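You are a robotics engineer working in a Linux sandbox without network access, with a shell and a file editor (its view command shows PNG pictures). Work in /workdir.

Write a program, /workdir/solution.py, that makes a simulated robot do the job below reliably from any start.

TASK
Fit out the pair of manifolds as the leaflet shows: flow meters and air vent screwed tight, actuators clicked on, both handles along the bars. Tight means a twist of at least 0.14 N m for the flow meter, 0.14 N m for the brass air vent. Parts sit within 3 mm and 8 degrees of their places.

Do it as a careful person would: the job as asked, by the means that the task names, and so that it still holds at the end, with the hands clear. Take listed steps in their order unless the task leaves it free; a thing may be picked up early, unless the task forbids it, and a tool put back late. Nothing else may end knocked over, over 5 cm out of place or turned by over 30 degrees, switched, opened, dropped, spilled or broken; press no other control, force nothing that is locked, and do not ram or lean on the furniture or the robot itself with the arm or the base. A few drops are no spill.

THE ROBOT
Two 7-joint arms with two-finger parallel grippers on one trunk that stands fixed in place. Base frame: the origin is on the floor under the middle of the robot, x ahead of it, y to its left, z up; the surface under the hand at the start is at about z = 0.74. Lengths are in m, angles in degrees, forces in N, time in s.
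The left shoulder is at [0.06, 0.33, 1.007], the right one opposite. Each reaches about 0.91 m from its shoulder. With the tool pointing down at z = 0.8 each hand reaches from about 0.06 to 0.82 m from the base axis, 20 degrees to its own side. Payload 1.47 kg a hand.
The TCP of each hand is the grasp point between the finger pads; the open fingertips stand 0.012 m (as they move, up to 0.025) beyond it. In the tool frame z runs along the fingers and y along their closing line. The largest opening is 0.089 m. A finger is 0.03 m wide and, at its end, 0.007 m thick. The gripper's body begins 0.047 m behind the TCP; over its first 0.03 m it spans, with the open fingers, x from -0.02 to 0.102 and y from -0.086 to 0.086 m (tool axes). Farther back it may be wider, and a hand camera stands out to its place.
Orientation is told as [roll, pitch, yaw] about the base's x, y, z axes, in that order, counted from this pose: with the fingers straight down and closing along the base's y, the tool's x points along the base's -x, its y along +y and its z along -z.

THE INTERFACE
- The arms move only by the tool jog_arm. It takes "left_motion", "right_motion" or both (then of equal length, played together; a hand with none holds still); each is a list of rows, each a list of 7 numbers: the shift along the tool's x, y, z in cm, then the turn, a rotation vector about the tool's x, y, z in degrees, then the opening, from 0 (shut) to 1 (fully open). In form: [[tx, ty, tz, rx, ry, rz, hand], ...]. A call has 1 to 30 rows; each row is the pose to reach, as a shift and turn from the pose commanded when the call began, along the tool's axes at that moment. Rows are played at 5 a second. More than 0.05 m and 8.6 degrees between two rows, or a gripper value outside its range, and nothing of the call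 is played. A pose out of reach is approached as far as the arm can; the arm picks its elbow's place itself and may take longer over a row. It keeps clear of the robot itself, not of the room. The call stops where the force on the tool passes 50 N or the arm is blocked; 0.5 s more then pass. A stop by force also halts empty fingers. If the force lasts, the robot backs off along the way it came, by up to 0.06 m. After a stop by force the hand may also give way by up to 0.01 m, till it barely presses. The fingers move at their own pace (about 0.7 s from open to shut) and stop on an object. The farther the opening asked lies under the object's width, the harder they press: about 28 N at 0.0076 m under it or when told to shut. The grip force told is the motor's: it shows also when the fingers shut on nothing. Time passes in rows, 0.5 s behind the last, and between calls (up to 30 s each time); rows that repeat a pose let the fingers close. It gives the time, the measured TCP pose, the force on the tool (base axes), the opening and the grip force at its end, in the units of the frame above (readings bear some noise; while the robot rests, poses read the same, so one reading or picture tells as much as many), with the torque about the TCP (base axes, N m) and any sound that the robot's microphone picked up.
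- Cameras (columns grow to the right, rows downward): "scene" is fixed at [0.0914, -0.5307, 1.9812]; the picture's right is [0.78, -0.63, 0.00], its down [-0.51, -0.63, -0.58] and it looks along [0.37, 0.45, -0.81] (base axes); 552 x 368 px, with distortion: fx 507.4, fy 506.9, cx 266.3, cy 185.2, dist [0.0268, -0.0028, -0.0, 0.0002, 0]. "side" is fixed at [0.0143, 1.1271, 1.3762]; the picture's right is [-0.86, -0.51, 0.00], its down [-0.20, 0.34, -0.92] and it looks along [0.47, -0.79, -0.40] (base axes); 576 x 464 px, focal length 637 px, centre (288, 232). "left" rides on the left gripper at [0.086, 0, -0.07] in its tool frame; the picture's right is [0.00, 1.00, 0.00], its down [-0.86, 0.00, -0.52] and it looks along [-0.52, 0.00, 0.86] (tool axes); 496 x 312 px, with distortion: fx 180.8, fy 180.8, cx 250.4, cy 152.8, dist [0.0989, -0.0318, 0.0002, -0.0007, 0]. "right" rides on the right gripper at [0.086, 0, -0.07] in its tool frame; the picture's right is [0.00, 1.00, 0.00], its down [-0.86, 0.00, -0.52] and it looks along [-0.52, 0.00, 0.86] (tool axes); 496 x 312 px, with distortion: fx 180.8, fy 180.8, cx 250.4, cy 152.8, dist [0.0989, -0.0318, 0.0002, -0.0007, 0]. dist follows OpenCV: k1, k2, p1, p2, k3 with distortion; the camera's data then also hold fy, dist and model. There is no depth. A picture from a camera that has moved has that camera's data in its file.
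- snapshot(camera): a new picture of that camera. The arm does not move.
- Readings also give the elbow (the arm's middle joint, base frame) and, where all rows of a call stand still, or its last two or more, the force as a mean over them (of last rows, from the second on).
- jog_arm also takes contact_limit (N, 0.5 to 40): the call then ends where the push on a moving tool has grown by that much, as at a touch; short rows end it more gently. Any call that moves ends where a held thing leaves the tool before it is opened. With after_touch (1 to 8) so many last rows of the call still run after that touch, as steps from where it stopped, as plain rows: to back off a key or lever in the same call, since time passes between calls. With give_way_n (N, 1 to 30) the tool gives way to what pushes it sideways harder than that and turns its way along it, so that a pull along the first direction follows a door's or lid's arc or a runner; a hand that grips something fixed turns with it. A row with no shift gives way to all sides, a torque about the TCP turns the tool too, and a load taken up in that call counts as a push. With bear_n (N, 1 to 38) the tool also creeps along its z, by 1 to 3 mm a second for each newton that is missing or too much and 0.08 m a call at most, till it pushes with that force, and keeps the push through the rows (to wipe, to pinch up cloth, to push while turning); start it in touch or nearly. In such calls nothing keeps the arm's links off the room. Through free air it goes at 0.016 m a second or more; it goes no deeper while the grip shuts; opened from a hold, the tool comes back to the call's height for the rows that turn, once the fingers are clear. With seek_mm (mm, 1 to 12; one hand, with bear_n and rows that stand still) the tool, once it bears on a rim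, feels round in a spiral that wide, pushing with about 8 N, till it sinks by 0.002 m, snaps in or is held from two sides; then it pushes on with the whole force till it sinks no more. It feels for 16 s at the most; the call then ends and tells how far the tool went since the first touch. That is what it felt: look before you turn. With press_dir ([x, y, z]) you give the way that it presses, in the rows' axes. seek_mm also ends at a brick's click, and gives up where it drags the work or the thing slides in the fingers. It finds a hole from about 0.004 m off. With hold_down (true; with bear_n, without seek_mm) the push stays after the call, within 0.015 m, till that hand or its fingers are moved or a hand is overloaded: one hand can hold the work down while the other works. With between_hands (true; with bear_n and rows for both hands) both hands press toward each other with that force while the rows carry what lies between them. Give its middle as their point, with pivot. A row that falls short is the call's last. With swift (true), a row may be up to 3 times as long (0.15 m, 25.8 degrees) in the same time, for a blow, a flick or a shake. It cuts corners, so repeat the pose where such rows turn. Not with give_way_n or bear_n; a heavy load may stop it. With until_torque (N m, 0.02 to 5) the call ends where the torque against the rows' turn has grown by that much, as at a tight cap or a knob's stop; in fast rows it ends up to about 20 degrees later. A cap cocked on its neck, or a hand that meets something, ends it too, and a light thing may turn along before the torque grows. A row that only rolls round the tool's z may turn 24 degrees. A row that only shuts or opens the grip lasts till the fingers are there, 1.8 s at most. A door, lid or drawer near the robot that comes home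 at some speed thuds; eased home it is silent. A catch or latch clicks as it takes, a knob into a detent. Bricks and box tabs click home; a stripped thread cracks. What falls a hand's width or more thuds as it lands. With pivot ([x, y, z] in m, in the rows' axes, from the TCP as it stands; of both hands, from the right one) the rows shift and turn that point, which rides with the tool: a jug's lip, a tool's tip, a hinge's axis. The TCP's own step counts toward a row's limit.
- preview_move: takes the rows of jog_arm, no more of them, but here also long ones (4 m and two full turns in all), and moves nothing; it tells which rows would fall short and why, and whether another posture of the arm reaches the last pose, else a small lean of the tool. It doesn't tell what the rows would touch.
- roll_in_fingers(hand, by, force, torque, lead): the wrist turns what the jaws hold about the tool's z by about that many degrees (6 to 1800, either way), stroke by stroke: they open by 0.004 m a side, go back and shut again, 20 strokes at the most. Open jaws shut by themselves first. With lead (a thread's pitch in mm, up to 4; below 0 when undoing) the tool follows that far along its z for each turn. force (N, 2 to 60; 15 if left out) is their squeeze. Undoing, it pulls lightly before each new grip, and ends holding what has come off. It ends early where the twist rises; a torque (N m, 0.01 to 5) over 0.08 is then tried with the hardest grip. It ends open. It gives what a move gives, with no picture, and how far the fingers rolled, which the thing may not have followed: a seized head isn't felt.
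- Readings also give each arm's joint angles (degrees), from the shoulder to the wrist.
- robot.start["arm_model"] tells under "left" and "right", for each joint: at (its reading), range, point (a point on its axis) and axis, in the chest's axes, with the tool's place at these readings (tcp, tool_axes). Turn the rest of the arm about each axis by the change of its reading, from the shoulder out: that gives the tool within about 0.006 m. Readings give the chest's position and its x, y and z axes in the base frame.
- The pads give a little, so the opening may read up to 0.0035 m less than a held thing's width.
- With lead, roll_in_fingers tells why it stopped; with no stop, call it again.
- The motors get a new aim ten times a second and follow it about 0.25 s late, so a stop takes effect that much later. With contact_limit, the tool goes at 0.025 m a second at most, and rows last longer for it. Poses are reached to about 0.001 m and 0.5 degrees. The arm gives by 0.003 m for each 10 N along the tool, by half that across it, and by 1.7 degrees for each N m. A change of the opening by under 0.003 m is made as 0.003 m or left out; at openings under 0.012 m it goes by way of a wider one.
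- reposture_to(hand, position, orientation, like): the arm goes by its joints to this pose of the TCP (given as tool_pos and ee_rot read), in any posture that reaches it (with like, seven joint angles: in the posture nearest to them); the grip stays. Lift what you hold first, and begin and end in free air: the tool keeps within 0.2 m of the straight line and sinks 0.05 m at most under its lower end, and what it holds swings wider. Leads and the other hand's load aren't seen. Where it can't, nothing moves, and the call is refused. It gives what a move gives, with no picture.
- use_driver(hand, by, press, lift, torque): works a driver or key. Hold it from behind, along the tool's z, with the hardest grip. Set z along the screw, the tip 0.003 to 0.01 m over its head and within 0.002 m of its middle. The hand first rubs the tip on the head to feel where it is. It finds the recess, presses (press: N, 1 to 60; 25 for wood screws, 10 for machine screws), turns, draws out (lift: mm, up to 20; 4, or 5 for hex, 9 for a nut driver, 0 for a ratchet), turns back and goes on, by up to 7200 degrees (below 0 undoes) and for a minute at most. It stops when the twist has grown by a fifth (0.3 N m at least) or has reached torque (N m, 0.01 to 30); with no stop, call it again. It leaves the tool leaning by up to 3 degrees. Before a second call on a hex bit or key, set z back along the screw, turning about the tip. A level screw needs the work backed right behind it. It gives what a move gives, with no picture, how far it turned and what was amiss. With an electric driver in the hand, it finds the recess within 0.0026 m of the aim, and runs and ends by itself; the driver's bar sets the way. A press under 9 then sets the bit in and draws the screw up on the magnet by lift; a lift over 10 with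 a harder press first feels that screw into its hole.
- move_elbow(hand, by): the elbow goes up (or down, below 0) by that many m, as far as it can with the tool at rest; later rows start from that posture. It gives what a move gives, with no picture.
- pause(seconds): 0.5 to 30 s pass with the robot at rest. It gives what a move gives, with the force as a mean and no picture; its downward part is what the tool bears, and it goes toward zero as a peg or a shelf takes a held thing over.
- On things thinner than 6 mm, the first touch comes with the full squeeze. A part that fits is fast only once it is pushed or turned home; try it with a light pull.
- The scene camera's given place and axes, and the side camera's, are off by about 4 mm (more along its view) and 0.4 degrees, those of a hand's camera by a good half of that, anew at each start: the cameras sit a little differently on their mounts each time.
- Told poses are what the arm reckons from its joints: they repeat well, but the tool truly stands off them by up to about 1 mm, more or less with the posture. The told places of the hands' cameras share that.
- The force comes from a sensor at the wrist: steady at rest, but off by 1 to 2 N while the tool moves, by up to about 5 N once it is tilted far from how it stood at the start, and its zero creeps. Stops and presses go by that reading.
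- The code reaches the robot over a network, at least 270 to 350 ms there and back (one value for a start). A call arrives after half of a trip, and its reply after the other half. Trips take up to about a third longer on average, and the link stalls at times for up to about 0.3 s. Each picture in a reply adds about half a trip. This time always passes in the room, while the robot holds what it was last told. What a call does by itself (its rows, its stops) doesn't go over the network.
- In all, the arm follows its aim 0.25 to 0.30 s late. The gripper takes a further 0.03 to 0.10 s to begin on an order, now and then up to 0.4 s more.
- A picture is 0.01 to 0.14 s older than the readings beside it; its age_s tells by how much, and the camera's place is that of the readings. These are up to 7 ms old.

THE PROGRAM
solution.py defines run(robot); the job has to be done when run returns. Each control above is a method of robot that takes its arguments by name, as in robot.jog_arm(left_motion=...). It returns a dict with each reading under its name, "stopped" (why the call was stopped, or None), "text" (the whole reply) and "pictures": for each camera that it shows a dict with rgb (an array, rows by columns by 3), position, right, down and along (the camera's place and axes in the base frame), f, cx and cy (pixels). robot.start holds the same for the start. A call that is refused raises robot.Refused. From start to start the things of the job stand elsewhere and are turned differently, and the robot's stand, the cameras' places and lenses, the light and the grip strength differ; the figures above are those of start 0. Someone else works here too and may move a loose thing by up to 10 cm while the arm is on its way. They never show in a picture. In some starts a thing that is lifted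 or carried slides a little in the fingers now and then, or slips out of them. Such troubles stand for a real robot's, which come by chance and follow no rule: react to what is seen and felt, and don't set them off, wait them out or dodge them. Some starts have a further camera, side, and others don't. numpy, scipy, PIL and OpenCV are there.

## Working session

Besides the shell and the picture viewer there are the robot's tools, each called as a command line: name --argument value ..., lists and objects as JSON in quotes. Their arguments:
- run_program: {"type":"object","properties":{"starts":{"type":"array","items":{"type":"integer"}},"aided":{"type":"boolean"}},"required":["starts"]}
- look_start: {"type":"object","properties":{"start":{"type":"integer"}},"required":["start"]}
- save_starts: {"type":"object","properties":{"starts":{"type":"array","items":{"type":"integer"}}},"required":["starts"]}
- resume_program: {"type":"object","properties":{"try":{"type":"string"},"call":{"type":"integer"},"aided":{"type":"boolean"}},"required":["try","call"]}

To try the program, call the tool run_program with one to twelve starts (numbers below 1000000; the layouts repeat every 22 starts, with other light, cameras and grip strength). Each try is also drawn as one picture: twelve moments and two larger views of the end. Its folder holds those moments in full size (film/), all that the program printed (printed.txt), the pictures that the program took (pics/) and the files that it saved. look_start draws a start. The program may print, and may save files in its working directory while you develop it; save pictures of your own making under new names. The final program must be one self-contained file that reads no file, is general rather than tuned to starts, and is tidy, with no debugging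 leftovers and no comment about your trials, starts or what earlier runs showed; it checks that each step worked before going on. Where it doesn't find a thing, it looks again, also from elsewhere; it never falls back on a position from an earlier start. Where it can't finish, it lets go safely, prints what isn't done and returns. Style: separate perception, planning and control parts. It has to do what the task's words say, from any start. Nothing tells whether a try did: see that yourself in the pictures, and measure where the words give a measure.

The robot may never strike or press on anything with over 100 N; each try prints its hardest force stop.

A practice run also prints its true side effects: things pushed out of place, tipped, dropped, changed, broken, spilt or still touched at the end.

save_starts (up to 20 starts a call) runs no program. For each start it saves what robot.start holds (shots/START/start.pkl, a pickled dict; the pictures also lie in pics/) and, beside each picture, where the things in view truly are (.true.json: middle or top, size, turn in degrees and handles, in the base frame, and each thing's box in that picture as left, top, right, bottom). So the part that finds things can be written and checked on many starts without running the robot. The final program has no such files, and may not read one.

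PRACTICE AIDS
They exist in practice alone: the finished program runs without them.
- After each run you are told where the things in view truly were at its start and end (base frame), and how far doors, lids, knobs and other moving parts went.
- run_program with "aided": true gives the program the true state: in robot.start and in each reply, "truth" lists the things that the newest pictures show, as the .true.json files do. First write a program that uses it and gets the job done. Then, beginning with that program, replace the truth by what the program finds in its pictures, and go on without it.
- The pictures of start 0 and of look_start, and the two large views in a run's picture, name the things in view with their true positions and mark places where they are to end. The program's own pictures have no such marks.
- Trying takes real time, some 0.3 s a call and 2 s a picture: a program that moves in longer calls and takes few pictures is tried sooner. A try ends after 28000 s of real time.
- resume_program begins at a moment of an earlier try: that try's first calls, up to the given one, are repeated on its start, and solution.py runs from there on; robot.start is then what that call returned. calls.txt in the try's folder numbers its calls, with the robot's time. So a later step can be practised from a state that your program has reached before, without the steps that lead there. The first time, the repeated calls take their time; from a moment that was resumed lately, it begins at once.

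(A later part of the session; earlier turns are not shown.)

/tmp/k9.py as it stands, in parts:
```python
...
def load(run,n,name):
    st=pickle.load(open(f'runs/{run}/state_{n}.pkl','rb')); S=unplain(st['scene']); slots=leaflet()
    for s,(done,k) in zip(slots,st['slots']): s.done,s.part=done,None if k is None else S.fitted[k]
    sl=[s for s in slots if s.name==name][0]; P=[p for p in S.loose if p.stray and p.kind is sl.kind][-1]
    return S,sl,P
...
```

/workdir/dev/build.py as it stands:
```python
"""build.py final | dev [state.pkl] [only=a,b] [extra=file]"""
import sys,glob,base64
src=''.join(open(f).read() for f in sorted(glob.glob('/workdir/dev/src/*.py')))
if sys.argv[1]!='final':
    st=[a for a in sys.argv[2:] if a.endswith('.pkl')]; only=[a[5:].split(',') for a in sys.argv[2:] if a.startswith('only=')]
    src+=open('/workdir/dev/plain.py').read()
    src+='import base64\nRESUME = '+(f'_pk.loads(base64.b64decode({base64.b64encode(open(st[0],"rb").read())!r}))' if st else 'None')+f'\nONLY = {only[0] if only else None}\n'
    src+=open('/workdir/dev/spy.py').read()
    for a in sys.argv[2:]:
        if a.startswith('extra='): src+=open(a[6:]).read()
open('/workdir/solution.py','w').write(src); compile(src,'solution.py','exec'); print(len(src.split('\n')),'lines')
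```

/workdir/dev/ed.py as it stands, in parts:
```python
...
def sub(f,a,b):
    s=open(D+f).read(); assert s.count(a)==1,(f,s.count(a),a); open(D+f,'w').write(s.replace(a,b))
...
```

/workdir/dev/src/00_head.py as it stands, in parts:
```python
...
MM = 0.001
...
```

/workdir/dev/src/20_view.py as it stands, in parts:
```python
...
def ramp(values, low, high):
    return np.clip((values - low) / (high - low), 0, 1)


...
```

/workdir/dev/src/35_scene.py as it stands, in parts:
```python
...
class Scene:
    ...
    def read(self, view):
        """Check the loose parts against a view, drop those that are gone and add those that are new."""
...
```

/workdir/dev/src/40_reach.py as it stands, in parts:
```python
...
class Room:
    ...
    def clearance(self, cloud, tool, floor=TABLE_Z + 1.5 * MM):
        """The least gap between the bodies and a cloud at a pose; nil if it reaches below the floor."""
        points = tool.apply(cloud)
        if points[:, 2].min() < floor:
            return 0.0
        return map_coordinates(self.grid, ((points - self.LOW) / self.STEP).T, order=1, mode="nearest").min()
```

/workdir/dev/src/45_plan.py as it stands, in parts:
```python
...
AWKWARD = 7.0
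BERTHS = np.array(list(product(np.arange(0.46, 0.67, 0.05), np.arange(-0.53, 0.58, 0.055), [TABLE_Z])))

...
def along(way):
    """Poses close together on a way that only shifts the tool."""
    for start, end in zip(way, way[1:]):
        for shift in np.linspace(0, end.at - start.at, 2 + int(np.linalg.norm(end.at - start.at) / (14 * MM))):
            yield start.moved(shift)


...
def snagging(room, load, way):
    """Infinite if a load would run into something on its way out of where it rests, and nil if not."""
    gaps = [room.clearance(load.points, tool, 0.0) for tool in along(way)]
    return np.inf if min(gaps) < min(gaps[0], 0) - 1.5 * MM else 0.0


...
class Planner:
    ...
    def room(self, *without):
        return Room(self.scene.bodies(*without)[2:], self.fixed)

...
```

```bash
cd /workdir; python - <<'EOF'
exec(open('dev/ed.py').read())
sub('45_plan',"np.arange(0.46, 0.67, 0.05)","np.arange(0.36, 0.67, 0.05)")
sub('45_plan','''    """Infinite if a load would run into something on its way out of where it rests, and nil if not."""
    gaps = [room.clearance(load.points, tool, 0.0) for tool in along(way)]
    return np.inf if min(gaps) < min(gaps[0], 0) - 1.5 * MM else 0.0
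''','''    """A cost that grows as a load brushes things on its way out of where it rests; infinite if it would be caught."""
    gaps = [room.clearance(load.points, tool, 0.0) for tool in along(way)]
    overlap = min(gaps[0], 0) - min(gaps)
    return np.inf if overlap > 5 * MM else 3 * AWKWARD * ramp(overlap, 1.5 * MM, 5 * MM) + AWKWARD * (overlap > 1.5 * MM)
''')
EOF
cat dev/ed.py; grep -n -A4 "def ramp" dev/src/*.py; time OMP_NUM_THREADS=1 python /tmp/k9.py
```

```text
D='/workdir/dev/src/'
def sub(f,a,b):
    s=open(D+f).read(); assert s.count(a)==1,(f,s.count(a),a); open(D+f,'w').write(s.replace(a,b))
def between(f,a,b,new):
    s=open(D+f).read(); assert s.count(a)==1,(f,s.count(a),a); i=s.index(a); j=s.index(b,i) if b else len(s); open(D+f,'w').write(s[:i]+new+s[j:])
dev/src/20_view.py:23:def ramp(values, low, high):
dev/src/20_view.py-24-    return np.clip((values - low) / (high - low), 0, 1)
dev/src/20_view.py-25-
dev/src/20_view.py-26-
dev/src/20_view.py-27-def colour_maps(image, table):
('029_start51', 2406, 'actuator 1') True {'strain': 1620, 'grip gap': 204} best gap 0.0 Grip(width=np.float64(0.06198631859835109), spot=(np.float64(-0.011801544022574235), np.float64(-0.001905452839114464), np.float64(0.004119932434457647)), spin=225, lean=-10, shift=0.008, rise=np.float64(0.007), doubt=np.float64(3.6912438585476646))
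('029_start54', 471, 'air vent') True {'strain': 1560, 'grip gap': 264} best gap -0.2 Grip(width=np.float64(0.04839178896449471), spot=(np.float64(-0.013699999804981131), np.float64(-0.0041000000000000125), np.float64(-2.463825605869552e-06)), spin=210, lean=-10, shift=0.008, rise=np.float64(0.007), doubt=np.float64(7.252322361177161))
('029_start57', 166, 'flow meter 2') False {'berth': 85, 'strain': 202, 'grip gap': 865} best gap 15.3 Grip(width=np.float64(0.028181310354388235), spot=(np.float64(-0.023450568923880602), np.float64(-2.688821387764051e-17), np.float64(-0.0076854713991362225)), spin=0, lean=0, shift=0.004, rise=np.float64(0.0025), doubt=np.float64(1.9393770118129412))
('029_start53', 616, 'lock ring 1') True {'grip gap': 1227, 'strain': 1941} best gap 0.3 Grip(width=0.032799999999999996, spot=(0, 0, 0), spin=75, lean=-7.5, shift=0, rise=np.float64(0.007), doubt=0.0)
('029_start57', 448, 'lock ring 2') True {'grip gap': 1464, 'strain': 1704} best gap -0.3 Grip(width=np.float64(0.03302474908340505), spot=(np.float64(-0.0004836116672883078), np.float64(0.0005824028003516676), np.float64(-1.9046580178594397e-06)), spin=315, lean=10, shift=0, rise=np.float64(0.007), doubt=np.float64(2.100824969446835))
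('029_start52', 654, 'lock ring 3') False {'grip gap': 648, 'snag': 20, 'strain': 434, 'strain up': 2} best gap 5.3 Grip(width=np.float64(0.033270697035437294), spot=(np.float64(-0.00518569101104149), np.float64(0.00011544303773603175), np.float64(-0.0033638066300471885)), spin=180, lean=20, shift=0, rise=np.float64(0.007), doubt=np.float64(2.1090232345145763))
('029_start53', 131, 'flow meter 2') True {'grip gap': 539, 'strain': 493} best gap 0.3 Grip(width=np.float64(0.06642389894074359), spot=(np.float64(-0.00620507473737515), np.float64(0.00048427444553388456), np.float64(-2.6615397086260373e-07)), spin=120, lean=-10, shift=0, rise=np.float64(0.007), doubt=np.float64(5.012666116582249))Traceback (most recent call last):
  File "<stdin>", line 2, in <module>
  File "<string>", line 3, in sub
FileNotFoundError: [Errno 2] No such file or directory: '/workdir/dev/src/45_plan'

real	0m14.157s
user	0m13.365s
sys	0m0.788s
```

```bash
cd /workdir; python - <<'EOF'
exec(open('dev/ed.py').read())
sub('45_plan.py',"np.arange(0.46, 0.67, 0.05)","np.arange(0.36, 0.67, 0.05)")
sub('45_plan.py','''    """Infinite if a load would run into something on its way out of where it rests, and nil if not."""
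    gaps = [room.clearance(load.points, tool, 0.0) for tool in along(way)]
    return np.inf if min(gaps) < min(gaps[0], 0) - 1.5 * MM else 0.0
''','''    """A cost that grows as a load brushes things on its way out of where it rests; infinite if it would be caught."""
    gaps = [room.clearance(load.points, tool, 0.0) for tool in along(way)]
    overlap = min(gaps[0], 0) - min(gaps)
    return np.inf if overlap > 5 * MM else (overlap > 1.5 * MM) * AWKWARD * overlap / MM
''')
EOF
time OMP_NUM_THREADS=1 python /tmp/k9.py | cut -c1-130; OMP_NUM_THREADS=1 timeout 400 python dev/fuzz.py "range(0,44)"
```

```text
('029_start51', 2406, 'actuator 1') True {'strain': 1620, 'grip gap': 204} best gap 0.0 Grip(width=np.float64(0.06198631859835109)
('029_start54', 471, 'air vent') True {'strain': 1560, 'grip gap': 264} best gap -0.2 Grip(width=np.float64(0.04839178896449471), 
('029_start57', 166, 'flow meter 2') False {'ok': 85, 'strain': 202, 'grip gap': 865} best gap 15.3 Grip(width=np.float64(0.028181
('029_start53', 616, 'lock ring 1') True {'grip gap': 1227, 'strain': 1941} best gap 0.3 Grip(width=0.032799999999999996, spot=(0,
('029_start57', 448, 'lock ring 2') True {'grip gap': 1464, 'strain': 1704} best gap -0.3 Grip(width=np.float64(0.0330247490834050
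('029_start52', 654, 'lock ring 3') False {'grip gap': 648, 'ok': 20, 'strain': 434, 'strain up': 2} best gap 5.3 Grip(width=np.fl
('029_start53', 131, 'flow meter 2') True {'grip gap': 539, 'strain': 493} best gap 0.3 Grip(width=np.float64(0.06642389894074359)
0 ok   red thermometer t90 at[ 709 -276] z22 y293 M[  47 -282] rr:r-25>l65TURN rr:r10
1 FAIL lock ring t90 at[731  59] z12 y112 M[81 19] NOWAY[1s]
2 ok   red thermometer t39 at[ 669 -393] z0 y216 M[  25 -411] rr:r0R60>STAGE(l0 t39>39) rr:l10>l49
3 ok   blue thermometer t39 at[ 670 -249] z22 y34 M[   4 -282] br:r0>l39TURN br:r0[4s]
4 ok   actuator t180 at[716 261] z0 y219 M[ 61 236] a1:l-25[6s]>STAGE(l65 t90>90) a1:l30>l60
5 ok   actuator t180 at[475 124] z0 y314 M[-130   50] a2:l50[12s]>STAGE(l25 t105>90) a2:l-25>STAGE(l25 t90>90) a2:l60bR165>STAGE(l25 t5>0) a2:l-5
6 ok   lock ring t90 at[596 250] z0 y243 M[-52 239] l2:l0+7R30>STAGE(l55 t90>90) l2:r40>l50
7 ok   red handle t123 at[702 270] z0 y287 M[ 46 255] re:l0>STAGE(l15 t108>90) re:l55>l35
8 ok   actuator t0 at[539  98] z0 y313 M[-116   74] a1:l0
9 ok   lock ring t90 at[749 293] z0 y258 M[ 97 283] l2:l10>STAGE(l70 t30>0) l2:l10
10 ok   blue thermometer t180 at[ 669 -248] z0 y185 M[  13 -272] br:r-25>STAGE(l65 t90>90) br:r25>l65TURN br:r0
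11 FAIL flow meter t93 at[ 688 -194] z12 y53 M[   9 -252] NOWAY[1s]
12 ok   actuator t0 at[482 115] z0 y323 M[-125  140] a3:l0
13 FAIL blue handle t180 at[628 379] z12 y28 M[ 22 204] NOWAY[2s]
14 ok   flow meter t93 at[ 532 -281] z22 y231 M[ -98 -375] f3:r40>l53
15 ok   blue handle t123 at[718 452] z0 y165 M[ 72 424] be:l20>STAGE(l10 t93>90) UNSOUND be:l-25>l65
16 ok   actuator t90 at[480 255] z0 y67 M[-189  198] UNSOUND a4:l-20>l70
17 FAIL actuator t180 at[748 115] z12 y331 M[93 90] NOWAY[2s]
18 ok   blue handle t90 at[615 160] z12 y349 M[ -2 187] be:l20>STAGE(l20 t90>90) be:r35>l55
19 ok   actuator t90 at[516  73] z0 y133 M[-115   22] a3:r40>l50
20 ok   blue handle t90 at[687 359] z0 y147 M[ 43 328] be:l40>STAGE(l25 t25>0) be:r20
21 ok   lock ring t90 at[631 183] z12 y227 M[-14 169] l4:l0R135>STAGE(l0 t90>90) l4:l-25>l65
22 ok   blue thermometer t90 at[ 595 -271] z22 y165 M[ -39 -302] br:r-20>l70TURN br:r0
23 ok   flow meter t93 at[ 666 -164] z12 y235 M[  33 -157] f1:r-10R300>STAGE(l10 t93>93) f1:r-25>STAGE(l70 t2>0) f1:l10
24 ok   lock ring t0 at[665 170] z12 y203 M[ 11 145] l3:l-10+7
25 FAIL lock ring t0 at[855 162] z0 y1 M[200 137] NOWAY[2s]
26 ok   red thermometer t90 at[ 699 -233] z0 y293 M[  35 -239] rr:r50bR165>STAGE(l5 t35>39) rr:l10>l49
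27 ok   flow meter t93 at[ 624 -206] z22 y335 M[ -18 -264] f1:r0+7R90>STAGE(l5 t93>93) f1:r60>l33
28 ok   actuator t180 at[653 107] z12 y294 M[-3 82] a2:l-10R240>STAGE(l70 t100>90) a2:r20>l70
29 ok   blue handle t0 at[721 274] z0 y47 M[ 68 248] be:l0
30 ok   flow meter t93 at[ 544 -213] z0 y282 M[-121 -197] f2:r0R90>STAGE(l5 t93>93) f2:r50>l43
31 ok   actuator t180 at[620 260] z0 y254 M[-36 235] a4:l-10R135>STAGE(l70 t100>90) a4:r20>l70
32 FAIL red thermometer t39 at[ 727 -195] z12 y247 M[  76 -207] NOWAY[1s]
33 ok   red thermometer t90 at[ 605 -276] z22 y41 M[ -66 -315] rr:r0>STAGE(l45 t45>39) rr:l10>l49
34 FAIL flow meter t93 at[768 -15] z0 y174 M[201   6] NOWAY[1s]
35 FAIL flow meter t93 at[619   6] z12 y35 M[ -18 -193] NOWAY[1s]
36 ok   lock ring t0 at[793 369] z0 y237 M[138 243] l3:l40+7
37 ok   flow meter t93 at[ 530 -282] z22 y88 M[-127 -347] f3:l40>l53
38 ok   air vent t90 at[ 893 -288] z22 y336 M[ 200 -296] at:r40R60>STAGE(l0 t130>90) at:r40>l50
39 ok   red handle t123 at[691 331] z0 y339 M[ 29 310] re:l-10>STAGE(l15 t98>90) re:l55>l35
40 ok   actuator t180 at[430  66] z0 y279 M[-175   90] a4:r-25[40s]>STAGE(l65 t90>90) a4:r40>l50
41 ok   actuator t180 at[573 334] z0 y334 M[-81 310] a2:l-25[27s]>STAGE(l65 t90>90) a2:r30>l60
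42 FAIL flow meter t93 at[706  32] z12 y46 M[ 23 -22] NOWAY[1s]
43 ok   lock ring t90 at[860 285] z0 y211 M[217 268] l1:l40R105>STAGE(l0 t90>90) l1:l40>l50
real	0m19.203s
user	0m18.333s
sys	0m0.863s
```

```bash
cd /workdir; cp -r dev/src dev/src_bak30; python dev/build.py final && python dev/lint.py; python dev/build.py dev; cat dev/brief.py dev/epi.py
```

```text
2428 lines
undefined []
attrs ['Refused', 'x']
unused []
long []
2595 lines
import sys,re,glob
for run in [r for a in sys.argv[1:] for r in sorted(glob.glob(f'/workdir/runs/{a}*'))]:
    line='## '+run.split('/')[-1]
    for l in open(f'{run}/log.txt'):
        s=l.strip()
        if s.startswith('====='):
            m=re.match(r'===== (.*) n(\d+) t(\d+)',s); n=m[1].split(); line+=f' | {n[0][0]}{n[1][0]}{n[-1][-1] if n[-1].isdigit() else ""}#{m[2]}'
        elif s.startswith('* fetch') and 'None' not in s:
            m=re.search(r'fetch (.).* tilt(\S+) lean(\S+) spin(\S+) rise(\S+) shift(\S+) back(\S+)',s); f=f' {m[1]}{m[3]}'+'b'*(m[7]!='0')+f'T{m[2]}'*(int(m[2])>5)+'STAGE'*('STAGE' in s)
            line+=f if not line.endswith(f) else '.'
        elif s.startswith('* excess'): line+=' '+s.split()[2]
        elif 'bea=' in s: line+='s' if 'two sides' in s else 'S'
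        elif s.startswith('> work_in'): line+='w'
        elif s.startswith('> lift_off'): line+='^'
        elif s.startswith('* fetch None'): line+=' NOWAY'
        elif s.startswith('> snug'): line+='~'
        elif s.startswith('> search'): line+=' SEARCH'
        elif s.startswith('> set_down'): line+=' SETDOWN'
        elif 'heard: snap' in s: line+=' c%.0f'%float(re.search(r'F \[.*?, .*?, (\S+)\]',s)[1])
        elif s.startswith('! '): line+=' !'+s[2:70]
    print(line)
import sys,re,glob
only=[a[1:] for a in sys.argv[1:] if a.startswith('=')]
for run in [r for a in sys.argv[1:] if a[0]!='=' for r in sorted(glob.glob(f'/workdir/runs/{a}*'))]:
    print('##',run.split('/')[-1]); cur=None; E=[]
    for l in open(f'{run}/log.txt'):
        s=l.strip()
        if s.startswith('====='):
            m=re.match(r'===== (.*) n(\d+) t(\d+)',s)
            if m[1]!=cur: cur=m[1]; E.append([f'{cur}:',False])
            E[-1][0]+=f' #{m[2]}'
        elif not E: continue
        elif s.startswith('* fetch'):
            m=re.search(r'fetch (.).* tilt(\S+) lean(\S+) spin(\S+) rise(\S+) shift(\S+) back(\S+)',s)
            f=' NOWAY' if not m else f' {m[1]}{m[3]}'+'b'*(m[7]!='0')+f'T{m[2]}'*(int(m[2])>5)+'R'*('ROUGH' in s)+'S'*('STAGE' in s)
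            if not E[-1][0].endswith(f): E[-1][0]+=f
        elif s.startswith('DROP'): E[-1][0]+=' DROP'+s[s.index('['):]; E[-1][1]=True
        elif s.startswith('* locate'):
            m=re.findall(r'<(.*?) (\[.*?\])( unsettled)? (?:true-est (\[.*?\]) )?tilt (\S+?)/([\d.]+)',s)
            k=[x for x in m if x[0] in cur or 1]
            last=E[-1][2] if len(E[-1])>2 else None
            E[-1][0]+=(f' <{k[-1][1]}{"u"*bool(k[-1][2])} e{k[-1][3]} t{k[-1][4]}/{float(k[-1][5]):.0f}>' if k and k[-1][1]!=last else '.')
            if k: E[-1][2:]=[k[-1][1]]
        elif s.startswith('PRINT') and 'practice' not in s: E[-1][0]+=' !'+s.split(': ',1)[1].replace('the ','')[:60]; E[-1][1]=True
        elif 'force on the tool passed' in s or 'passed 50' in s: E[-1][0]+=' FORCE'
    for e in E:
        if e[1] and (not only or any(o in e[0].split(':')[0] for o in only)): print('  ',e[0][:700])
```

run_program --starts '[55,56,58,59,60,61,62,63,64,65,66,67]' --aided true

```text
start 55: the program ran to its end; ended at 1471 s after 699 calls; force stops 0; side effects: none; picture: runs/031_start55/film.png
truly, at the start (base frame, m): red lock ring middle [0.736, 0.252, 0.747], turned -61.0 degrees; red lock ring middle [0.741, 0.338, 0.747], turned -99.0 degrees; red lock ring middle [0.878, 0.285, 0.747], turned -108.0 degrees; red lock ring middle [0.807, 0.368, 0.747], turned -105.0 degrees; red thermometer middle [0.61, -0.367, 0.764], turned -119.0 degrees; red butterfly handle middle [0.657, 0.422, 0.752], turned 13.0 degrees; blue thermometer middle [0.644, -0.306, 0.764], turned -119.0 degrees; blue butterfly handle middle [0.747, 0.47, 0.752], turned -20.0 degrees; flow meter middle [0.527, -0.24, 0.785], turned -119.0 degrees; valve actuator middle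 [0.589, 0.29, 0.766], turned -61.0 degrees; flow meter middle [0.583, -0.271, 0.785], turned -104.0 degrees; valve actuator middle [0.534, 0.389, 0.766], turned -113.0 degrees; flow meter middle [0.492, -0.301, 0.785], turned -89.0 degrees; valve actuator middle [0.667, 0.258, 0.766], turned -83.0 degrees; flow meter middle [0.549, -0.332, 0.785], turned -74.0 degrees; valve actuator middle [0.656, 0.335, 0.766], turned -80.0 degrees
truly, at the end (base frame, m): red lock ring middle [0.705, 0.055, 0.863], turned -16.0 degrees; red lock ring middle [0.705, -0.064, 0.863], turned -144.0 degrees; red lock ring middle [0.705, 0.116, 0.863], turned -123.0 degrees; red lock ring middle [0.705, -0.004, 0.863], turned -136.0 degrees; red thermometer middle [0.706, -0.125, 0.848], turned -90.0 degrees; red butterfly handle middle [0.705, 0.186, 0.86], turned -90.0 degrees; blue thermometer middle [0.605, -0.124, 0.823], turned -91.0 degrees; blue butterfly handle middle [0.605, 0.186, 0.835], turned -90.0 degrees; flow meter middle [0.705, 0.115, 0.87], turned 111.0 degrees; valve actuator middle [0.605, -0.005, 0.849], turned -122.0 degrees; flow meter middle [0.705, -0.005, 0.87], turned 120.0 degrees; valve actuator middle [0.605, 0.055, 0.849], turned -173.0 degrees; flow meter middle [0.705, -0.065, 0.87], turned 135.0 degrees; valve actuator middle [0.605, 0.115, 0.849], turned -53.0 degrees; flow meter middle [0.705, 0.055, 0.87], turned 158.0 degrees; valve actuator middle [0.605, -0.065, 0.849], turned -111.0 degrees
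All parts are fitted.
calls 699 sim 1470 s real 2273 s cpu 77 s

start 56: the program ran to its end; ended at 1513 s after 705 calls; force stops 0; side effects: none; picture: runs/031_start56/film.png
truly, at the start (base frame, m): red lock ring middle [0.617, 0.209, 0.747], turned -67.0 degrees; red lock ring middle [0.669, 0.308, 0.747], turned -118.0 degrees; red lock ring middle [0.706, 0.246, 0.747], turned -86.0 degrees; red lock ring middle [0.872, 0.25, 0.747], turned -52.0 degrees; red thermometer middle [0.636, -0.441, 0.764], turned -105.0 degrees; red butterfly handle middle [0.585, 0.397, 0.752], turned 23.0 degrees; blue thermometer middle [0.654, -0.373, 0.764], turned -105.0 degrees; blue butterfly handle middle [0.692, 0.417, 0.752], turned 22.0 degrees; flow meter middle [0.523, -0.339, 0.785], turned -105.0 degrees; valve actuator middle [0.5, 0.252, 0.766], turned -105.0 degrees; flow meter middle [0.586, -0.355, 0.785], turned -90.0 degrees; valve actuator middle [0.496, 0.338, 0.766], turned -100.0 degrees; flow meter middle [0.506, -0.407, 0.785], turned -75.0 degrees; valve actuator middle [0.731, 0.176, 0.766], turned -57.0 degrees; flow meter middle [0.568, -0.423, 0.785], turned -60.0 degrees; valve actuator middle [0.6, 0.299, 0.766], turned -67.0 degrees
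truly, at the end (base frame, m): red lock ring middle [0.655, 0.006, 0.863], turned 174.0 degrees; red lock ring middle [0.655, -0.115, 0.863], turned -107.0 degrees; red lock ring middle [0.655, -0.054, 0.863], turned -117.0 degrees; red lock ring middle [0.655, 0.066, 0.863], turned -81.0 degrees; red thermometer middle [0.655, -0.175, 0.848], turned -90.0 degrees; red butterfly handle middle [0.655, 0.135, 0.86], turned -90.0 degrees; blue thermometer middle [0.556, -0.175, 0.823], turned -89.0 degrees; blue butterfly handle middle [0.555, 0.135, 0.835], turned -90.0 degrees; flow meter middle [0.655, 0.065, 0.87], turned 142.0 degrees; valve actuator middle [0.555, 0.005, 0.849], turned -153.0 degrees; flow meter middle [0.655, 0.005, 0.87], turned 140.0 degrees; valve actuator middle [0.555, -0.115, 0.849], turned -145.0 degrees; flow meter middle [0.655, -0.115, 0.87], turned 171.0 degrees; valve actuator middle [0.555, 0.065, 0.849], turned -117.0 degrees; flow meter middle [0.655, -0.055, 0.87], turned -176.0 degrees; valve actuator middle [0.555, -0.055, 0.849], turned -126.0 degrees
All parts are fitted.
calls 705 sim 1512 s real 2355 s cpu 80 s

start 58: the program ran to its end; ended at 1730 s after 757 calls; force stops 0; side effects: none; picture: runs/031_start58/film.png
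truly, at the start (base frame, m): red lock ring middle [0.782, 0.33, 0.747], turned -97.0 degrees; red lock ring middle [0.742, 0.474, 0.747], turned -105.0 degrees; red lock ring middle [0.849, 0.392, 0.747], turned -119.0 degrees; red lock ring middle [0.765, 0.407, 0.747], turned -117.0 degrees; red thermometer middle [0.628, -0.27, 0.764], turned -93.0 degrees; red butterfly handle middle [0.646, 0.501, 0.752], turned -33.0 degrees; blue thermometer middle [0.632, -0.2, 0.764], turned -93.0 degrees; blue butterfly handle middle [0.74, 0.551, 0.752], turned 7.0 degrees; flow meter middle [0.497, -0.192, 0.785], turned -93.0 degrees; valve actuator middle [0.513, 0.35, 0.766], turned -60.0 degrees; flow meter middle [0.562, -0.196, 0.785], turned -78.0 degrees; valve actuator middle [0.562, 0.512, 0.766], turned -102.0 degrees; flow meter middle [0.493, -0.262, 0.785], turned -63.0 degrees; valve actuator middle [0.593, 0.407, 0.766], turned -64.0 degrees; flow meter middle [0.558, -0.266, 0.785], turned -48.0 degrees; valve actuator middle [0.667, 0.421, 0.766], turned -63.0 degrees
truly, at the end (base frame, m): red lock ring middle [0.705, 0.215, 0.863], turned -171.0 degrees; red lock ring middle [0.705, 0.036, 0.863], turned -150.0 degrees; red lock ring middle [0.705, 0.155, 0.863], turned -105.0 degrees; red lock ring middle [0.705, 0.096, 0.863], turned -147.0 degrees; red thermometer middle [0.705, -0.025, 0.848], turned -90.0 degrees; red butterfly handle middle [0.705, 0.285, 0.86], turned -90.0 degrees; blue thermometer middle [0.605, -0.025, 0.823], turned -87.0 degrees; blue butterfly handle middle [0.605, 0.285, 0.835], turned -90.0 degrees; flow meter middle [0.705, 0.215, 0.87], turned 152.0 degrees; valve actuator middle [0.605, 0.035, 0.849],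 turned -90.0 degrees; flow meter middle [0.705, 0.155, 0.87], turned 156.0 degrees; valve actuator middle [0.605, 0.095, 0.849], turned -177.0 degrees; flow meter middle [0.705, 0.095, 0.87], turned 171.0 degrees; valve actuator middle [0.605, 0.215, 0.849], turned -142.0 degrees; flow meter middle [0.705, 0.035, 0.87], turned 165.0 degrees; valve actuator middle [0.605, 0.155, 0.849], turned -138.0 degrees
All parts are fitted.
calls 757 sim 1730 s real 2671 s cpu 112 s

start 59: the program ran to its end; ended at 1577 s after 747 calls; force stops 0; side effects: none; picture: runs/031_start59/film.png
truly, at the start (base frame, m): red lock ring middle [0.778, 0.23, 0.747], turned -81.0 degrees; red lock ring middle [0.857, 0.296, 0.747], turned -125.0 degrees; red lock ring middle [0.734, 0.363, 0.747], turned -73.0 degrees; red lock ring middle [0.851, 0.373, 0.747], turned -96.0 degrees; red thermometer middle [0.659, -0.389, 0.764], turned -106.0 degrees; red butterfly handle middle [0.509, 0.428, 0.752], turned -15.0 degrees; blue thermometer middle [0.678, -0.322, 0.764], turned -106.0 degrees; blue butterfly handle middle [0.706, 0.45, 0.752], turned -26.0 degrees; flow meter middle [0.549, -0.285, 0.785], turned -106.0 degrees; valve actuator middle [0.473, 0.185, 0.766], turned -101.0 degrees; flow meter middle [0.611, -0.303, 0.785], turned -91.0 degrees; valve actuator middle [0.52, 0.255, 0.766], turned -69.0 degrees; flow meter middle [0.529, -0.352, 0.785], turned -76.0 degrees; valve actuator middle [0.671, 0.296, 0.766], turned -92.0 degrees; flow meter middle [0.592, -0.37, 0.785], turned -61.0 degrees; valve actuator middle [0.581, 0.379, 0.766], turned -92.0 degrees
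truly, at the end (base frame, m): red lock ring middle [0.705, 0.115, 0.863], turned -141.0 degrees; red lock ring middle [0.705, 0.055, 0.863], turned -155.0 degrees; red lock ring middle [0.704, -0.065, 0.863], turned -94.0 degrees; red lock ring middle [0.705, -0.005, 0.863], turned -156.0 degrees; red thermometer middle [0.706, -0.125, 0.848], turned -89.0 degrees; red butterfly handle middle [0.705, 0.185, 0.86], turned -90.0 degrees; blue thermometer middle [0.606, -0.125, 0.823], turned -90.0 degrees; blue butterfly handle middle [0.605, 0.185, 0.835], turned -90.0 degrees; flow meter middle [0.705, -0.065, 0.87], turned 121.0 degrees; valve actuator middle [0.605, -0.065, 0.849], turned -115.0 degrees; flow meter middle [0.705, 0.115, 0.87], turned -159.0 degrees; valve actuator middle [0.605, 0.055, 0.849], turned -113.0 degrees; flow meter middle [0.705, 0.055, 0.87], turned 147.0 degrees; valve actuator middle [0.605, 0.115, 0.849], turned -138.0 degrees; flow meter middle [0.705, -0.005, 0.87], turned 165.0 degrees; valve actuator middle [0.605, -0.005, 0.849], turned -152.0 degrees
All parts are fitted.
calls 747 sim 1577 s real 2512 s cpu 90 s

start 60: the program ran to its end; ended at 1554 s after 727 calls; force stops 0; side effects: none; picture: runs/031_start60/film.png
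truly, at the start (base frame, m): red lock ring middle [0.69, 0.285, 0.747], turned -83.0 degrees; red lock ring middle [0.705, 0.339, 0.747], turned -100.0 degrees; red lock ring middle [0.77, 0.273, 0.747], turned -88.0 degrees; red lock ring middle [0.764, 0.403, 0.747], turned -72.0 degrees; red thermometer middle [0.836, -0.368, 0.764], turned -89.0 degrees; red butterfly handle middle [0.623, 0.457, 0.752], turned 7.0 degrees; blue thermometer middle [0.835, -0.298, 0.764], turned -89.0 degrees; blue butterfly handle middle [0.721, 0.463, 0.752], turned -19.0 degrees; flow meter middle [0.7, -0.301, 0.785], turned -89.0 degrees; valve actuator middle [0.45, 0.281, 0.766], turned -52.0 degrees; flow meter middle [0.765, -0.3, 0.785], turned -74.0 degrees; valve actuator middle [0.504, 0.397, 0.766], turned -51.0 degrees; flow meter middle [0.701, -0.371, 0.785], turned -59.0 degrees; valve actuator middle [0.775, 0.204, 0.766], turned -127.0 degrees; flow meter middle [0.766, -0.37, 0.785], turned -44.0 degrees; valve actuator middle [0.621, 0.286, 0.766], turned -126.0 degrees
truly, at the end (base frame, m): red lock ring middle [0.706, 0.055, 0.863], turned -180.0 degrees; red lock ring middle [0.706, -0.005, 0.863], turned -145.0 degrees; red lock ring middle [0.706, 0.115, 0.863], turned -118.0 degrees; red lock ring middle [0.705, -0.065, 0.863], turned -117.0 degrees; red thermometer middle [0.705, -0.125, 0.848], turned -90.0 degrees; red butterfly handle middle [0.705, 0.185, 0.86], turned -90.0 degrees; blue thermometer middle [0.605, -0.125, 0.823], turned -90.0 degrees; blue butterfly handle middle [0.605, 0.185, 0.835], turned -90.0 degrees; flow meter middle [0.705, 0.115, 0.87], turned 154.0 degrees; valve actuator middle [0.605, 0.055, 0.849], turned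 -111.0 degrees; flow meter middle [0.705, 0.055, 0.87], turned 165.0 degrees; valve actuator middle [0.605, -0.005, 0.849], turned -125.0 degrees; flow meter middle [0.705, -0.065, 0.87], turned 166.0 degrees; valve actuator middle [0.605, 0.115, 0.849], turned -7.0 degrees; flow meter middle [0.705, -0.005, 0.87], turned -180.0 degrees; valve actuator middle [0.605, -0.065, 0.849], turned -155.0 degrees
All parts are fitted.
calls 727 sim 1554 s real 2401 s cpu 83 s

start 61: the program ran to its end; ended at 1522 s after 713 calls; force stops 0; side effects: none; picture: runs/031_start61/film.png
truly, at the start (base frame, m): red lock ring middle [0.662, 0.296, 0.747], turned -78.0 degrees; red lock ring middle [0.744, 0.382, 0.747], turned -87.0 degrees; red lock ring middle [0.781, 0.305, 0.747], turned -87.0 degrees; red lock ring middle [0.823, 0.362, 0.747], turned -103.0 degrees; red thermometer middle [0.702, -0.373, 0.764], turned -78.0 degrees; red butterfly handle middle [0.541, 0.428, 0.752], turned 10.0 degrees; blue thermometer middle [0.688, -0.305, 0.764], turned -78.0 degrees; blue butterfly handle middle [0.681, 0.417, 0.752], turned -7.0 degrees; flow meter middle [0.556, -0.332, 0.785], turned -78.0 degrees; valve actuator middle [0.522, 0.25, 0.766], turned -121.0 degrees; flow meter middle [0.62, -0.319, 0.785], turned -63.0 degrees; valve actuator middle [0.504, 0.326, 0.766], turned -124.0 degrees; flow meter middle [0.57, -0.401, 0.785], turned -48.0 degrees; valve actuator middle [0.772, 0.2, 0.766], turned -86.0 degrees; flow meter middle [0.634, -0.388, 0.785], turned -33.0 degrees; valve actuator middle [0.601, 0.299, 0.766], turned -88.0 degrees
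truly, at the end (base frame, m): red lock ring middle [0.705, -0.005, 0.863], turned -108.0 degrees; red lock ring middle [0.705, 0.055, 0.863], turned -117.0 degrees; red lock ring middle [0.704, -0.065, 0.863], turned -118.0 degrees; red lock ring middle [0.705, 0.116, 0.863], turned -163.0 degrees; red thermometer middle [0.705, -0.125, 0.848], turned -91.0 degrees; red butterfly handle middle [0.705, 0.185, 0.86], turned -90.0 degrees; blue thermometer middle [0.605, -0.125, 0.823], turned -89.0 degrees; blue butterfly handle middle [0.605, 0.185, 0.835], turned -90.0 degrees; flow meter middle [0.705, 0.055, 0.87], turned 166.0 degrees; valve actuator middle [0.605, 0.055, 0.849], turned -166.0 degrees; flow meter middle [0.705, -0.005, 0.87], turned 166.0 degrees; valve actuator middle [0.605, -0.065, 0.849], turned -154.0 degrees; flow meter middle [0.705, -0.065, 0.87], turned -180.0 degrees; valve actuator middle [0.605, 0.115, 0.849], turned 34.0 degrees; flow meter middle [0.705, 0.115, 0.87], turned 150.0 degrees; valve actuator middle [0.605, -0.005, 0.849], turned -148.0 degrees
All parts are fitted.
calls 713 sim 1522 s real 2423 s cpu 81 s

start 62: the program ran to its end; ended at 1463 s after 714 calls; force stops 0; side effects: none; picture: runs/031_start62/film.png
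truly, at the start (base frame, m): red lock ring middle [0.731, 0.154, 0.747], turned -84.0 degrees; red lock ring middle [0.686, 0.352, 0.747], turned -70.0 degrees; red lock ring middle [0.794, 0.223, 0.747], turned -98.0 degrees; red lock ring middle [0.823, 0.284, 0.747], turned -59.0 degrees; red thermometer middle [0.584, -0.442, 0.764], turned -107.0 degrees; red butterfly handle middle [0.552, 0.38, 0.752], turned -8.0 degrees; blue thermometer middle [0.605, -0.376, 0.764], turned -107.0 degrees; blue butterfly handle middle [0.647, 0.419, 0.752], turned 3.0 degrees; flow meter middle [0.476, -0.335, 0.785], turned -107.0 degrees; valve actuator middle [0.473, 0.145, 0.766], turned -75.0 degrees; flow meter middle [0.538, -0.355, 0.785], turned -92.0 degrees; valve actuator middle [0.533, 0.237, 0.766], turned -78.0 degrees; flow meter middle [0.455, -0.402, 0.785], turned -77.0 degrees; valve actuator middle [0.605, 0.243, 0.766], turned -81.0 degrees; flow meter middle [0.517, -0.421, 0.785], turned -62.0 degrees; valve actuator middle [0.614, 0.31, 0.766], turned -96.0 degrees
truly, at the end (base frame, m): red lock ring middle [0.654, 0.065, 0.863], turned 171.0 degrees; red lock ring middle [0.656, -0.115, 0.863], turned -115.0 degrees; red lock ring middle [0.655, 0.005, 0.863], turned -37.0 degrees; red lock ring middle [0.655, -0.054, 0.863], turned -119.0 degrees; red thermometer middle [0.655, -0.175, 0.848], turned -89.0 degrees; red butterfly handle middle [0.655, 0.135, 0.86], turned -90.0 degrees; blue thermometer middle [0.555, -0.175, 0.823], turned -90.0 degrees; blue butterfly handle middle [0.555, 0.135, 0.835], turned -89.0 degrees; flow meter middle [0.655, 0.005, 0.87], turned 128.0 degrees; valve actuator middle [0.555, -0.055, 0.849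], turned -104.0 degrees; flow meter middle [0.655, 0.065, 0.87], turned 153.0 degrees; valve actuator middle [0.555, -0.115, 0.849], turned -108.0 degrees; flow meter middle [0.655, -0.115, 0.87], turned 172.0 degrees; valve actuator middle [0.555, 0.065, 0.849], turned -126.0 degrees; flow meter middle [0.655, -0.055, 0.87], turned -177.0 degrees; valve actuator middle [0.555, 0.005, 0.849], turned 174.0 degrees
All parts are fitted.
calls 714 sim 1463 s real 2241 s cpu 72 s

start 63: the program ran to its end; ended at 1445 s after 683 calls; force stops 0; side effects: none; picture: runs/031_start63/film.png
truly, at the start (base frame, m): red lock ring middle [0.727, 0.296, 0.747], turned -88.0 degrees; red lock ring middle [0.738, 0.366, 0.747], turned -93.0 degrees; red lock ring middle [0.681, 0.362, 0.747], turned -99.0 degrees; red lock ring middle [0.88, 0.295, 0.747], turned -115.0 degrees; red thermometer middle [0.596, -0.33, 0.764], turned -104.0 degrees; red butterfly handle middle [0.543, 0.459, 0.752], turned -32.0 degrees; blue thermometer middle [0.613, -0.262, 0.764], turned -104.0 degrees; blue butterfly handle middle [0.863, 0.43, 0.752], turned -6.0 degrees; flow meter middle [0.482, -0.228, 0.785], turned -104.0 degrees; valve actuator middle [0.58, 0.255, 0.766], turned -84.0 degrees; flow meter middle [0.545, -0.244, 0.785], turned -89.0 degrees; valve actuator middle [0.475, 0.343, 0.766], turned -125.0 degrees; flow meter middle [0.465, -0.296, 0.785], turned -74.0 degrees; valve actuator middle [0.659, 0.282, 0.766], turned -60.0 degrees; flow meter middle [0.528, -0.312, 0.785], turned -59.0 degrees; valve actuator middle [0.597, 0.375, 0.766], turned -109.0 degrees
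truly, at the end (base frame, m): red lock ring middle [0.706, 0.055, 0.863], turned -89.0 degrees; red lock ring middle [0.705, -0.005, 0.863], turned -123.0 degrees; red lock ring middle [0.705, -0.065, 0.863], turned -129.0 degrees; red lock ring middle [0.705, 0.115, 0.863], turned -103.0 degrees; red thermometer middle [0.705, -0.125, 0.848], turned -90.0 degrees; red butterfly handle middle [0.705, 0.185, 0.86], turned -90.0 degrees; blue thermometer middle [0.605, -0.125, 0.823], turned -92.0 degrees; blue butterfly handle middle [0.605, 0.185, 0.835], turned -90.0 degrees; flow meter middle [0.705, 0.115, 0.87], turned 140.0 degrees; valve actuator middle [0.605, 0.115, 0.849], turned -84.0 degrees; flow meter middle [0.705, -0.005, 0.87], turned 120.0 degrees; valve actuator middle [0.605, -0.065, 0.849], turned -155.0 degrees; flow meter middle [0.705, -0.065, 0.87], turned 150.0 degrees; valve actuator middle [0.605, -0.005, 0.849], turned -120.0 degrees; flow meter middle [0.705, 0.055, 0.87], turned -179.0 degrees; valve actuator middle [0.605, 0.055, 0.849], turned -169.0 degrees
All parts are fitted.
calls 683 sim 1444 s real 2242 s cpu 73 s

start 64: the program ran to its end; ended at 1446 s after 701 calls; force stops 0; side effects: none; picture: runs/031_start64/film.png
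truly, at the start (base frame, m): red lock ring middle [0.728, 0.265, 0.747], turned -80.0 degrees; red lock ring middle [0.705, 0.366, 0.747], turned -112.0 degrees; red lock ring middle [0.877, 0.266, 0.747], turned -116.0 degrees; red lock ring middle [0.9, 0.322, 0.747], turned -91.0 degrees; red thermometer middle [0.595, -0.342, 0.764], turned -104.0 degrees; red butterfly handle middle [0.564, 0.421, 0.752], turned 10.0 degrees; blue thermometer middle [0.612, -0.274, 0.764], turned -104.0 degrees; blue butterfly handle middle [0.629, 0.478, 0.752], turned 1.0 degrees; flow meter middle [0.48, -0.243, 0.785], turned -104.0 degrees; valve actuator middle [0.518, 0.238, 0.766], turned -71.0 degrees; flow meter middle [0.544, -0.258, 0.785], turned -89.0 degrees; valve actuator middle [0.49, 0.349, 0.766], turned -120.0 degrees; flow meter middle [0.464, -0.311, 0.785], turned -74.0 degrees; valve actuator middle [0.665, 0.29, 0.766], turned -68.0 degrees; flow meter middle [0.527, -0.326, 0.785], turned -59.0 degrees; valve actuator middle [0.593, 0.361, 0.766], turned -81.0 degrees
truly, at the end (base frame, m): red lock ring middle [0.705, -0.004, 0.863], turned -35.0 degrees; red lock ring middle [0.705, -0.064, 0.863], turned -143.0 degrees; red lock ring middle [0.705, 0.115, 0.863], turned -130.0 degrees; red lock ring middle [0.705, 0.055, 0.863], turned -151.0 degrees; red thermometer middle [0.705, -0.125, 0.848], turned -90.0 degrees; red butterfly handle middle [0.705, 0.185, 0.86], turned -90.0 degrees; blue thermometer middle [0.605, -0.125, 0.823], turned -92.0 degrees; blue butterfly handle middle [0.605, 0.185, 0.835], turned -90.0 degrees; flow meter middle [0.705, 0.115, 0.87], turned 140.0 degrees; valve actuator middle [0.605, 0.115, 0.849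], turned -116.0 degrees; flow meter middle [0.705, -0.005, 0.87], turned 136.0 degrees; valve actuator middle [0.605, -0.065, 0.849], turned -151.0 degrees; flow meter middle [0.705, -0.065, 0.87], turned 150.0 degrees; valve actuator middle [0.605, 0.055, 0.849], turned -128.0 degrees; flow meter middle [0.705, 0.055, 0.87], turned -178.0 degrees; valve actuator middle [0.605, -0.005, 0.849], turned -141.0 degrees
All parts are fitted.
calls 701 sim 1446 s real 2263 s cpu 75 s

start 65: the program ran to its end; ended at 1515 s after 702 calls; force stops 0; side effects: none; picture: runs/031_start65/film.png
truly, at the start (base frame, m): red lock ring middle [0.776, 0.241, 0.747], turned -87.0 degrees; red lock ring middle [0.745, 0.35, 0.747], turned -80.0 degrees; red lock ring middle [0.885, 0.283, 0.747], turned -83.0 degrees; red lock ring middle [0.898, 0.34, 0.747], turned -88.0 degrees; red thermometer middle [0.64, -0.396, 0.764], turned -106.0 degrees; red butterfly handle middle [0.563, 0.436, 0.752], turned -20.0 degrees; blue thermometer middle [0.659, -0.329, 0.764], turned -106.0 degrees; blue butterfly handle middle [0.791, 0.408, 0.752], turned 9.0 degrees; flow meter middle [0.529, -0.292, 0.785], turned -106.0 degrees; valve actuator middle [0.514, 0.31, 0.766], turned -68.0 degrees; flow meter middle [0.591, -0.31, 0.785], turned -91.0 degrees; valve actuator middle [0.593, 0.298, 0.766], turned -60.0 degrees; flow meter middle [0.51, -0.359, 0.785], turned -76.0 degrees; valve actuator middle [0.665, 0.295, 0.766], turned -90.0 degrees; flow meter middle [0.572, -0.377, 0.785], turned -61.0 degrees; valve actuator middle [0.618, 0.37, 0.766], turned -82.0 degrees
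truly, at the end (base frame, m): red lock ring middle [0.705, -0.005, 0.863], turned -117.0 degrees; red lock ring middle [0.705, -0.065, 0.863], turned -110.0 degrees; red lock ring middle [0.705, 0.115, 0.863], turned -113.0 degrees; red lock ring middle [0.705, 0.055, 0.863], turned -74.0 degrees; red thermometer middle [0.705, -0.125, 0.848], turned -89.0 degrees; red butterfly handle middle [0.705, 0.185, 0.86], turned -90.0 degrees; blue thermometer middle [0.605, -0.125, 0.823], turned -90.0 degrees; blue butterfly handle middle [0.605, 0.185, 0.835], turned -90.0 degrees; flow meter middle [0.705, -0.065, 0.87], turned 120.0 degrees; valve actuator middle [0.605, -0.065, 0.849], turned -97.0 degrees; flow meter middle [0.705, 0.115, 0.87], turned -160.0 degrees; valve actuator middle [0.605, 0.055, 0.849], turned -121.0 degrees; flow meter middle [0.705, 0.055, 0.87], turned 165.0 degrees; valve actuator middle [0.605, -0.005, 0.849], turned -150.0 degrees; flow meter middle [0.705, -0.005, 0.87], turned 169.0 degrees; valve actuator middle [0.605, 0.115, 0.849], turned -142.0 degrees
All parts are fitted.
calls 702 sim 1515 s real 2394 s cpu 78 s

start 66: the program ran to its end; ended at 1535 s after 703 calls; force stops 0; side effects: none; picture: runs/031_start66/film.png
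truly, at the start (base frame, m): red lock ring middle [0.703, 0.276, 0.747], turned -96.0 degrees; red lock ring middle [0.731, 0.348, 0.747], turned -91.0 degrees; red lock ring middle [0.781, 0.209, 0.747], turned -95.0 degrees; red lock ring middle [0.906, 0.318, 0.747], turned -67.0 degrees; red thermometer middle [0.667, -0.339, 0.764], turned -96.0 degrees; red butterfly handle middle [0.542, 0.448, 0.752], turned -39.0 degrees; blue thermometer middle [0.674, -0.269, 0.764], turned -96.0 degrees; blue butterfly handle middle [0.724, 0.44, 0.752], turned 9.0 degrees; flow meter middle [0.54, -0.254, 0.785], turned -96.0 degrees; valve actuator middle [0.471, 0.195, 0.766], turned -103.0 degrees; flow meter middle [0.605, -0.261, 0.785], turned -81.0 degrees; valve actuator middle [0.561, 0.33, 0.766], turned -62.0 degrees; flow meter middle [0.532, -0.324, 0.785], turned -66.0 degrees; valve actuator middle [0.633, 0.261, 0.766], turned -73.0 degrees; flow meter middle [0.597, -0.331, 0.785], turned -51.0 degrees; valve actuator middle [0.668, 0.368, 0.766], turned -113.0 degrees
truly, at the end (base frame, m): red lock ring middle [0.705, -0.005, 0.863], turned -36.0 degrees; red lock ring middle [0.704, -0.064, 0.863], turned -121.0 degrees; red lock ring middle [0.705, 0.115, 0.863], turned -152.0 degrees; red lock ring middle [0.705, 0.056, 0.863], turned -127.0 degrees; red thermometer middle [0.705, -0.125, 0.848], turned -89.0 degrees; red butterfly handle middle [0.705, 0.185, 0.86], turned -90.0 degrees; blue thermometer middle [0.606, -0.125, 0.823], turned -89.0 degrees; blue butterfly handle middle [0.605, 0.186, 0.835], turned -90.0 degrees; flow meter middle [0.705, 0.115, 0.87], turned 140.0 degrees; valve actuator middle [0.605, -0.005, 0.849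], turned -149.0 degrees; flow meter middle [0.705, 0.055, 0.87], turned 106.0 degrees; valve actuator middle [0.605, -0.065, 0.849], turned -92.0 degrees; flow meter middle [0.705, -0.065, 0.87], turned 165.0 degrees; valve actuator middle [0.605, 0.115, 0.849], turned -164.0 degrees; flow meter middle [0.705, -0.005, 0.87], turned 135.0 degrees; valve actuator middle [0.605, 0.055, 0.849], turned -173.0 degrees
All parts are fitted.
calls 703 sim 1535 s real 2386 s cpu 81 s

start 67: the program ran to its end; ended at 1571 s after 764 calls; force stops 0; side effects: none; picture: runs/031_start67/film.png
truly, at the start (base frame, m): red lock ring middle [0.691, 0.262, 0.747], turned -93.0 degrees; red lock ring middle [0.697, 0.408, 0.747], turned -92.0 degrees; red lock ring middle [0.892, 0.277, 0.747], turned -121.0 degrees; red lock ring middle [0.834, 0.286, 0.747], turned -112.0 degrees; red thermometer middle [0.754, -0.351, 0.764], turned -67.0 degrees; red butterfly handle middle [0.584, 0.405, 0.752], turned -13.0 degrees; blue thermometer middle [0.726, -0.287, 0.764], turned -67.0 degrees; blue butterfly handle middle [0.66, 0.343, 0.752], turned -4.0 degrees; flow meter middle [0.602, -0.34, 0.785], turned -67.0 degrees; valve actuator middle [0.453, 0.168, 0.766], turned -90.0 degrees; flow meter middle [0.662, -0.314, 0.785], turned -52.0 degrees; valve actuator middle [0.517, 0.335, 0.766], turned -75.0 degrees; flow meter middle [0.63, -0.404, 0.785], turned -37.0 degrees; valve actuator middle [0.775, 0.204, 0.766], turned -115.0 degrees; flow meter middle [0.69, -0.379, 0.785], turned -22.0 degrees; valve actuator middle [0.585, 0.316, 0.766], turned -104.0 degrees
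truly, at the end (base frame, m): red lock ring middle [0.705, -0.004, 0.863], turned -33.0 degrees; red lock ring middle [0.705, -0.064, 0.863], turned -148.0 degrees; red lock ring middle [0.705, 0.116, 0.863], turned -136.0 degrees; red lock ring middle [0.704, 0.056, 0.863], turned -50.0 degrees; red thermometer middle [0.705, -0.125, 0.848], turned -90.0 degrees; red butterfly handle middle [0.705, 0.185, 0.86], turned -90.0 degrees; blue thermometer middle [0.605, -0.124, 0.823], turned -87.0 degrees; blue butterfly handle middle [0.605, 0.185, 0.835], turned -90.0 degrees; flow meter middle [0.705, -0.005, 0.87], turned 167.0 degrees; valve actuator middle [0.605, 0.055, 0.849], turned -135.0 degrees; flow meter middle [0.705, -0.065, 0.87], turned 165.0 degrees; valve actuator middle [0.605, -0.065, 0.849], turned -106.0 degrees; flow meter middle [0.705, 0.055, 0.87], turned -150.0 degrees; valve actuator middle [0.605, 0.115, 0.849], turned 5.0 degrees; flow meter middle [0.705, 0.115, 0.87], turned -129.0 degrees; valve actuator middle [0.605, -0.005, 0.849], turned -164.0 degrees
Not done: air vent
calls 764 sim 1571 s real 2496 s cpu 110 s
```

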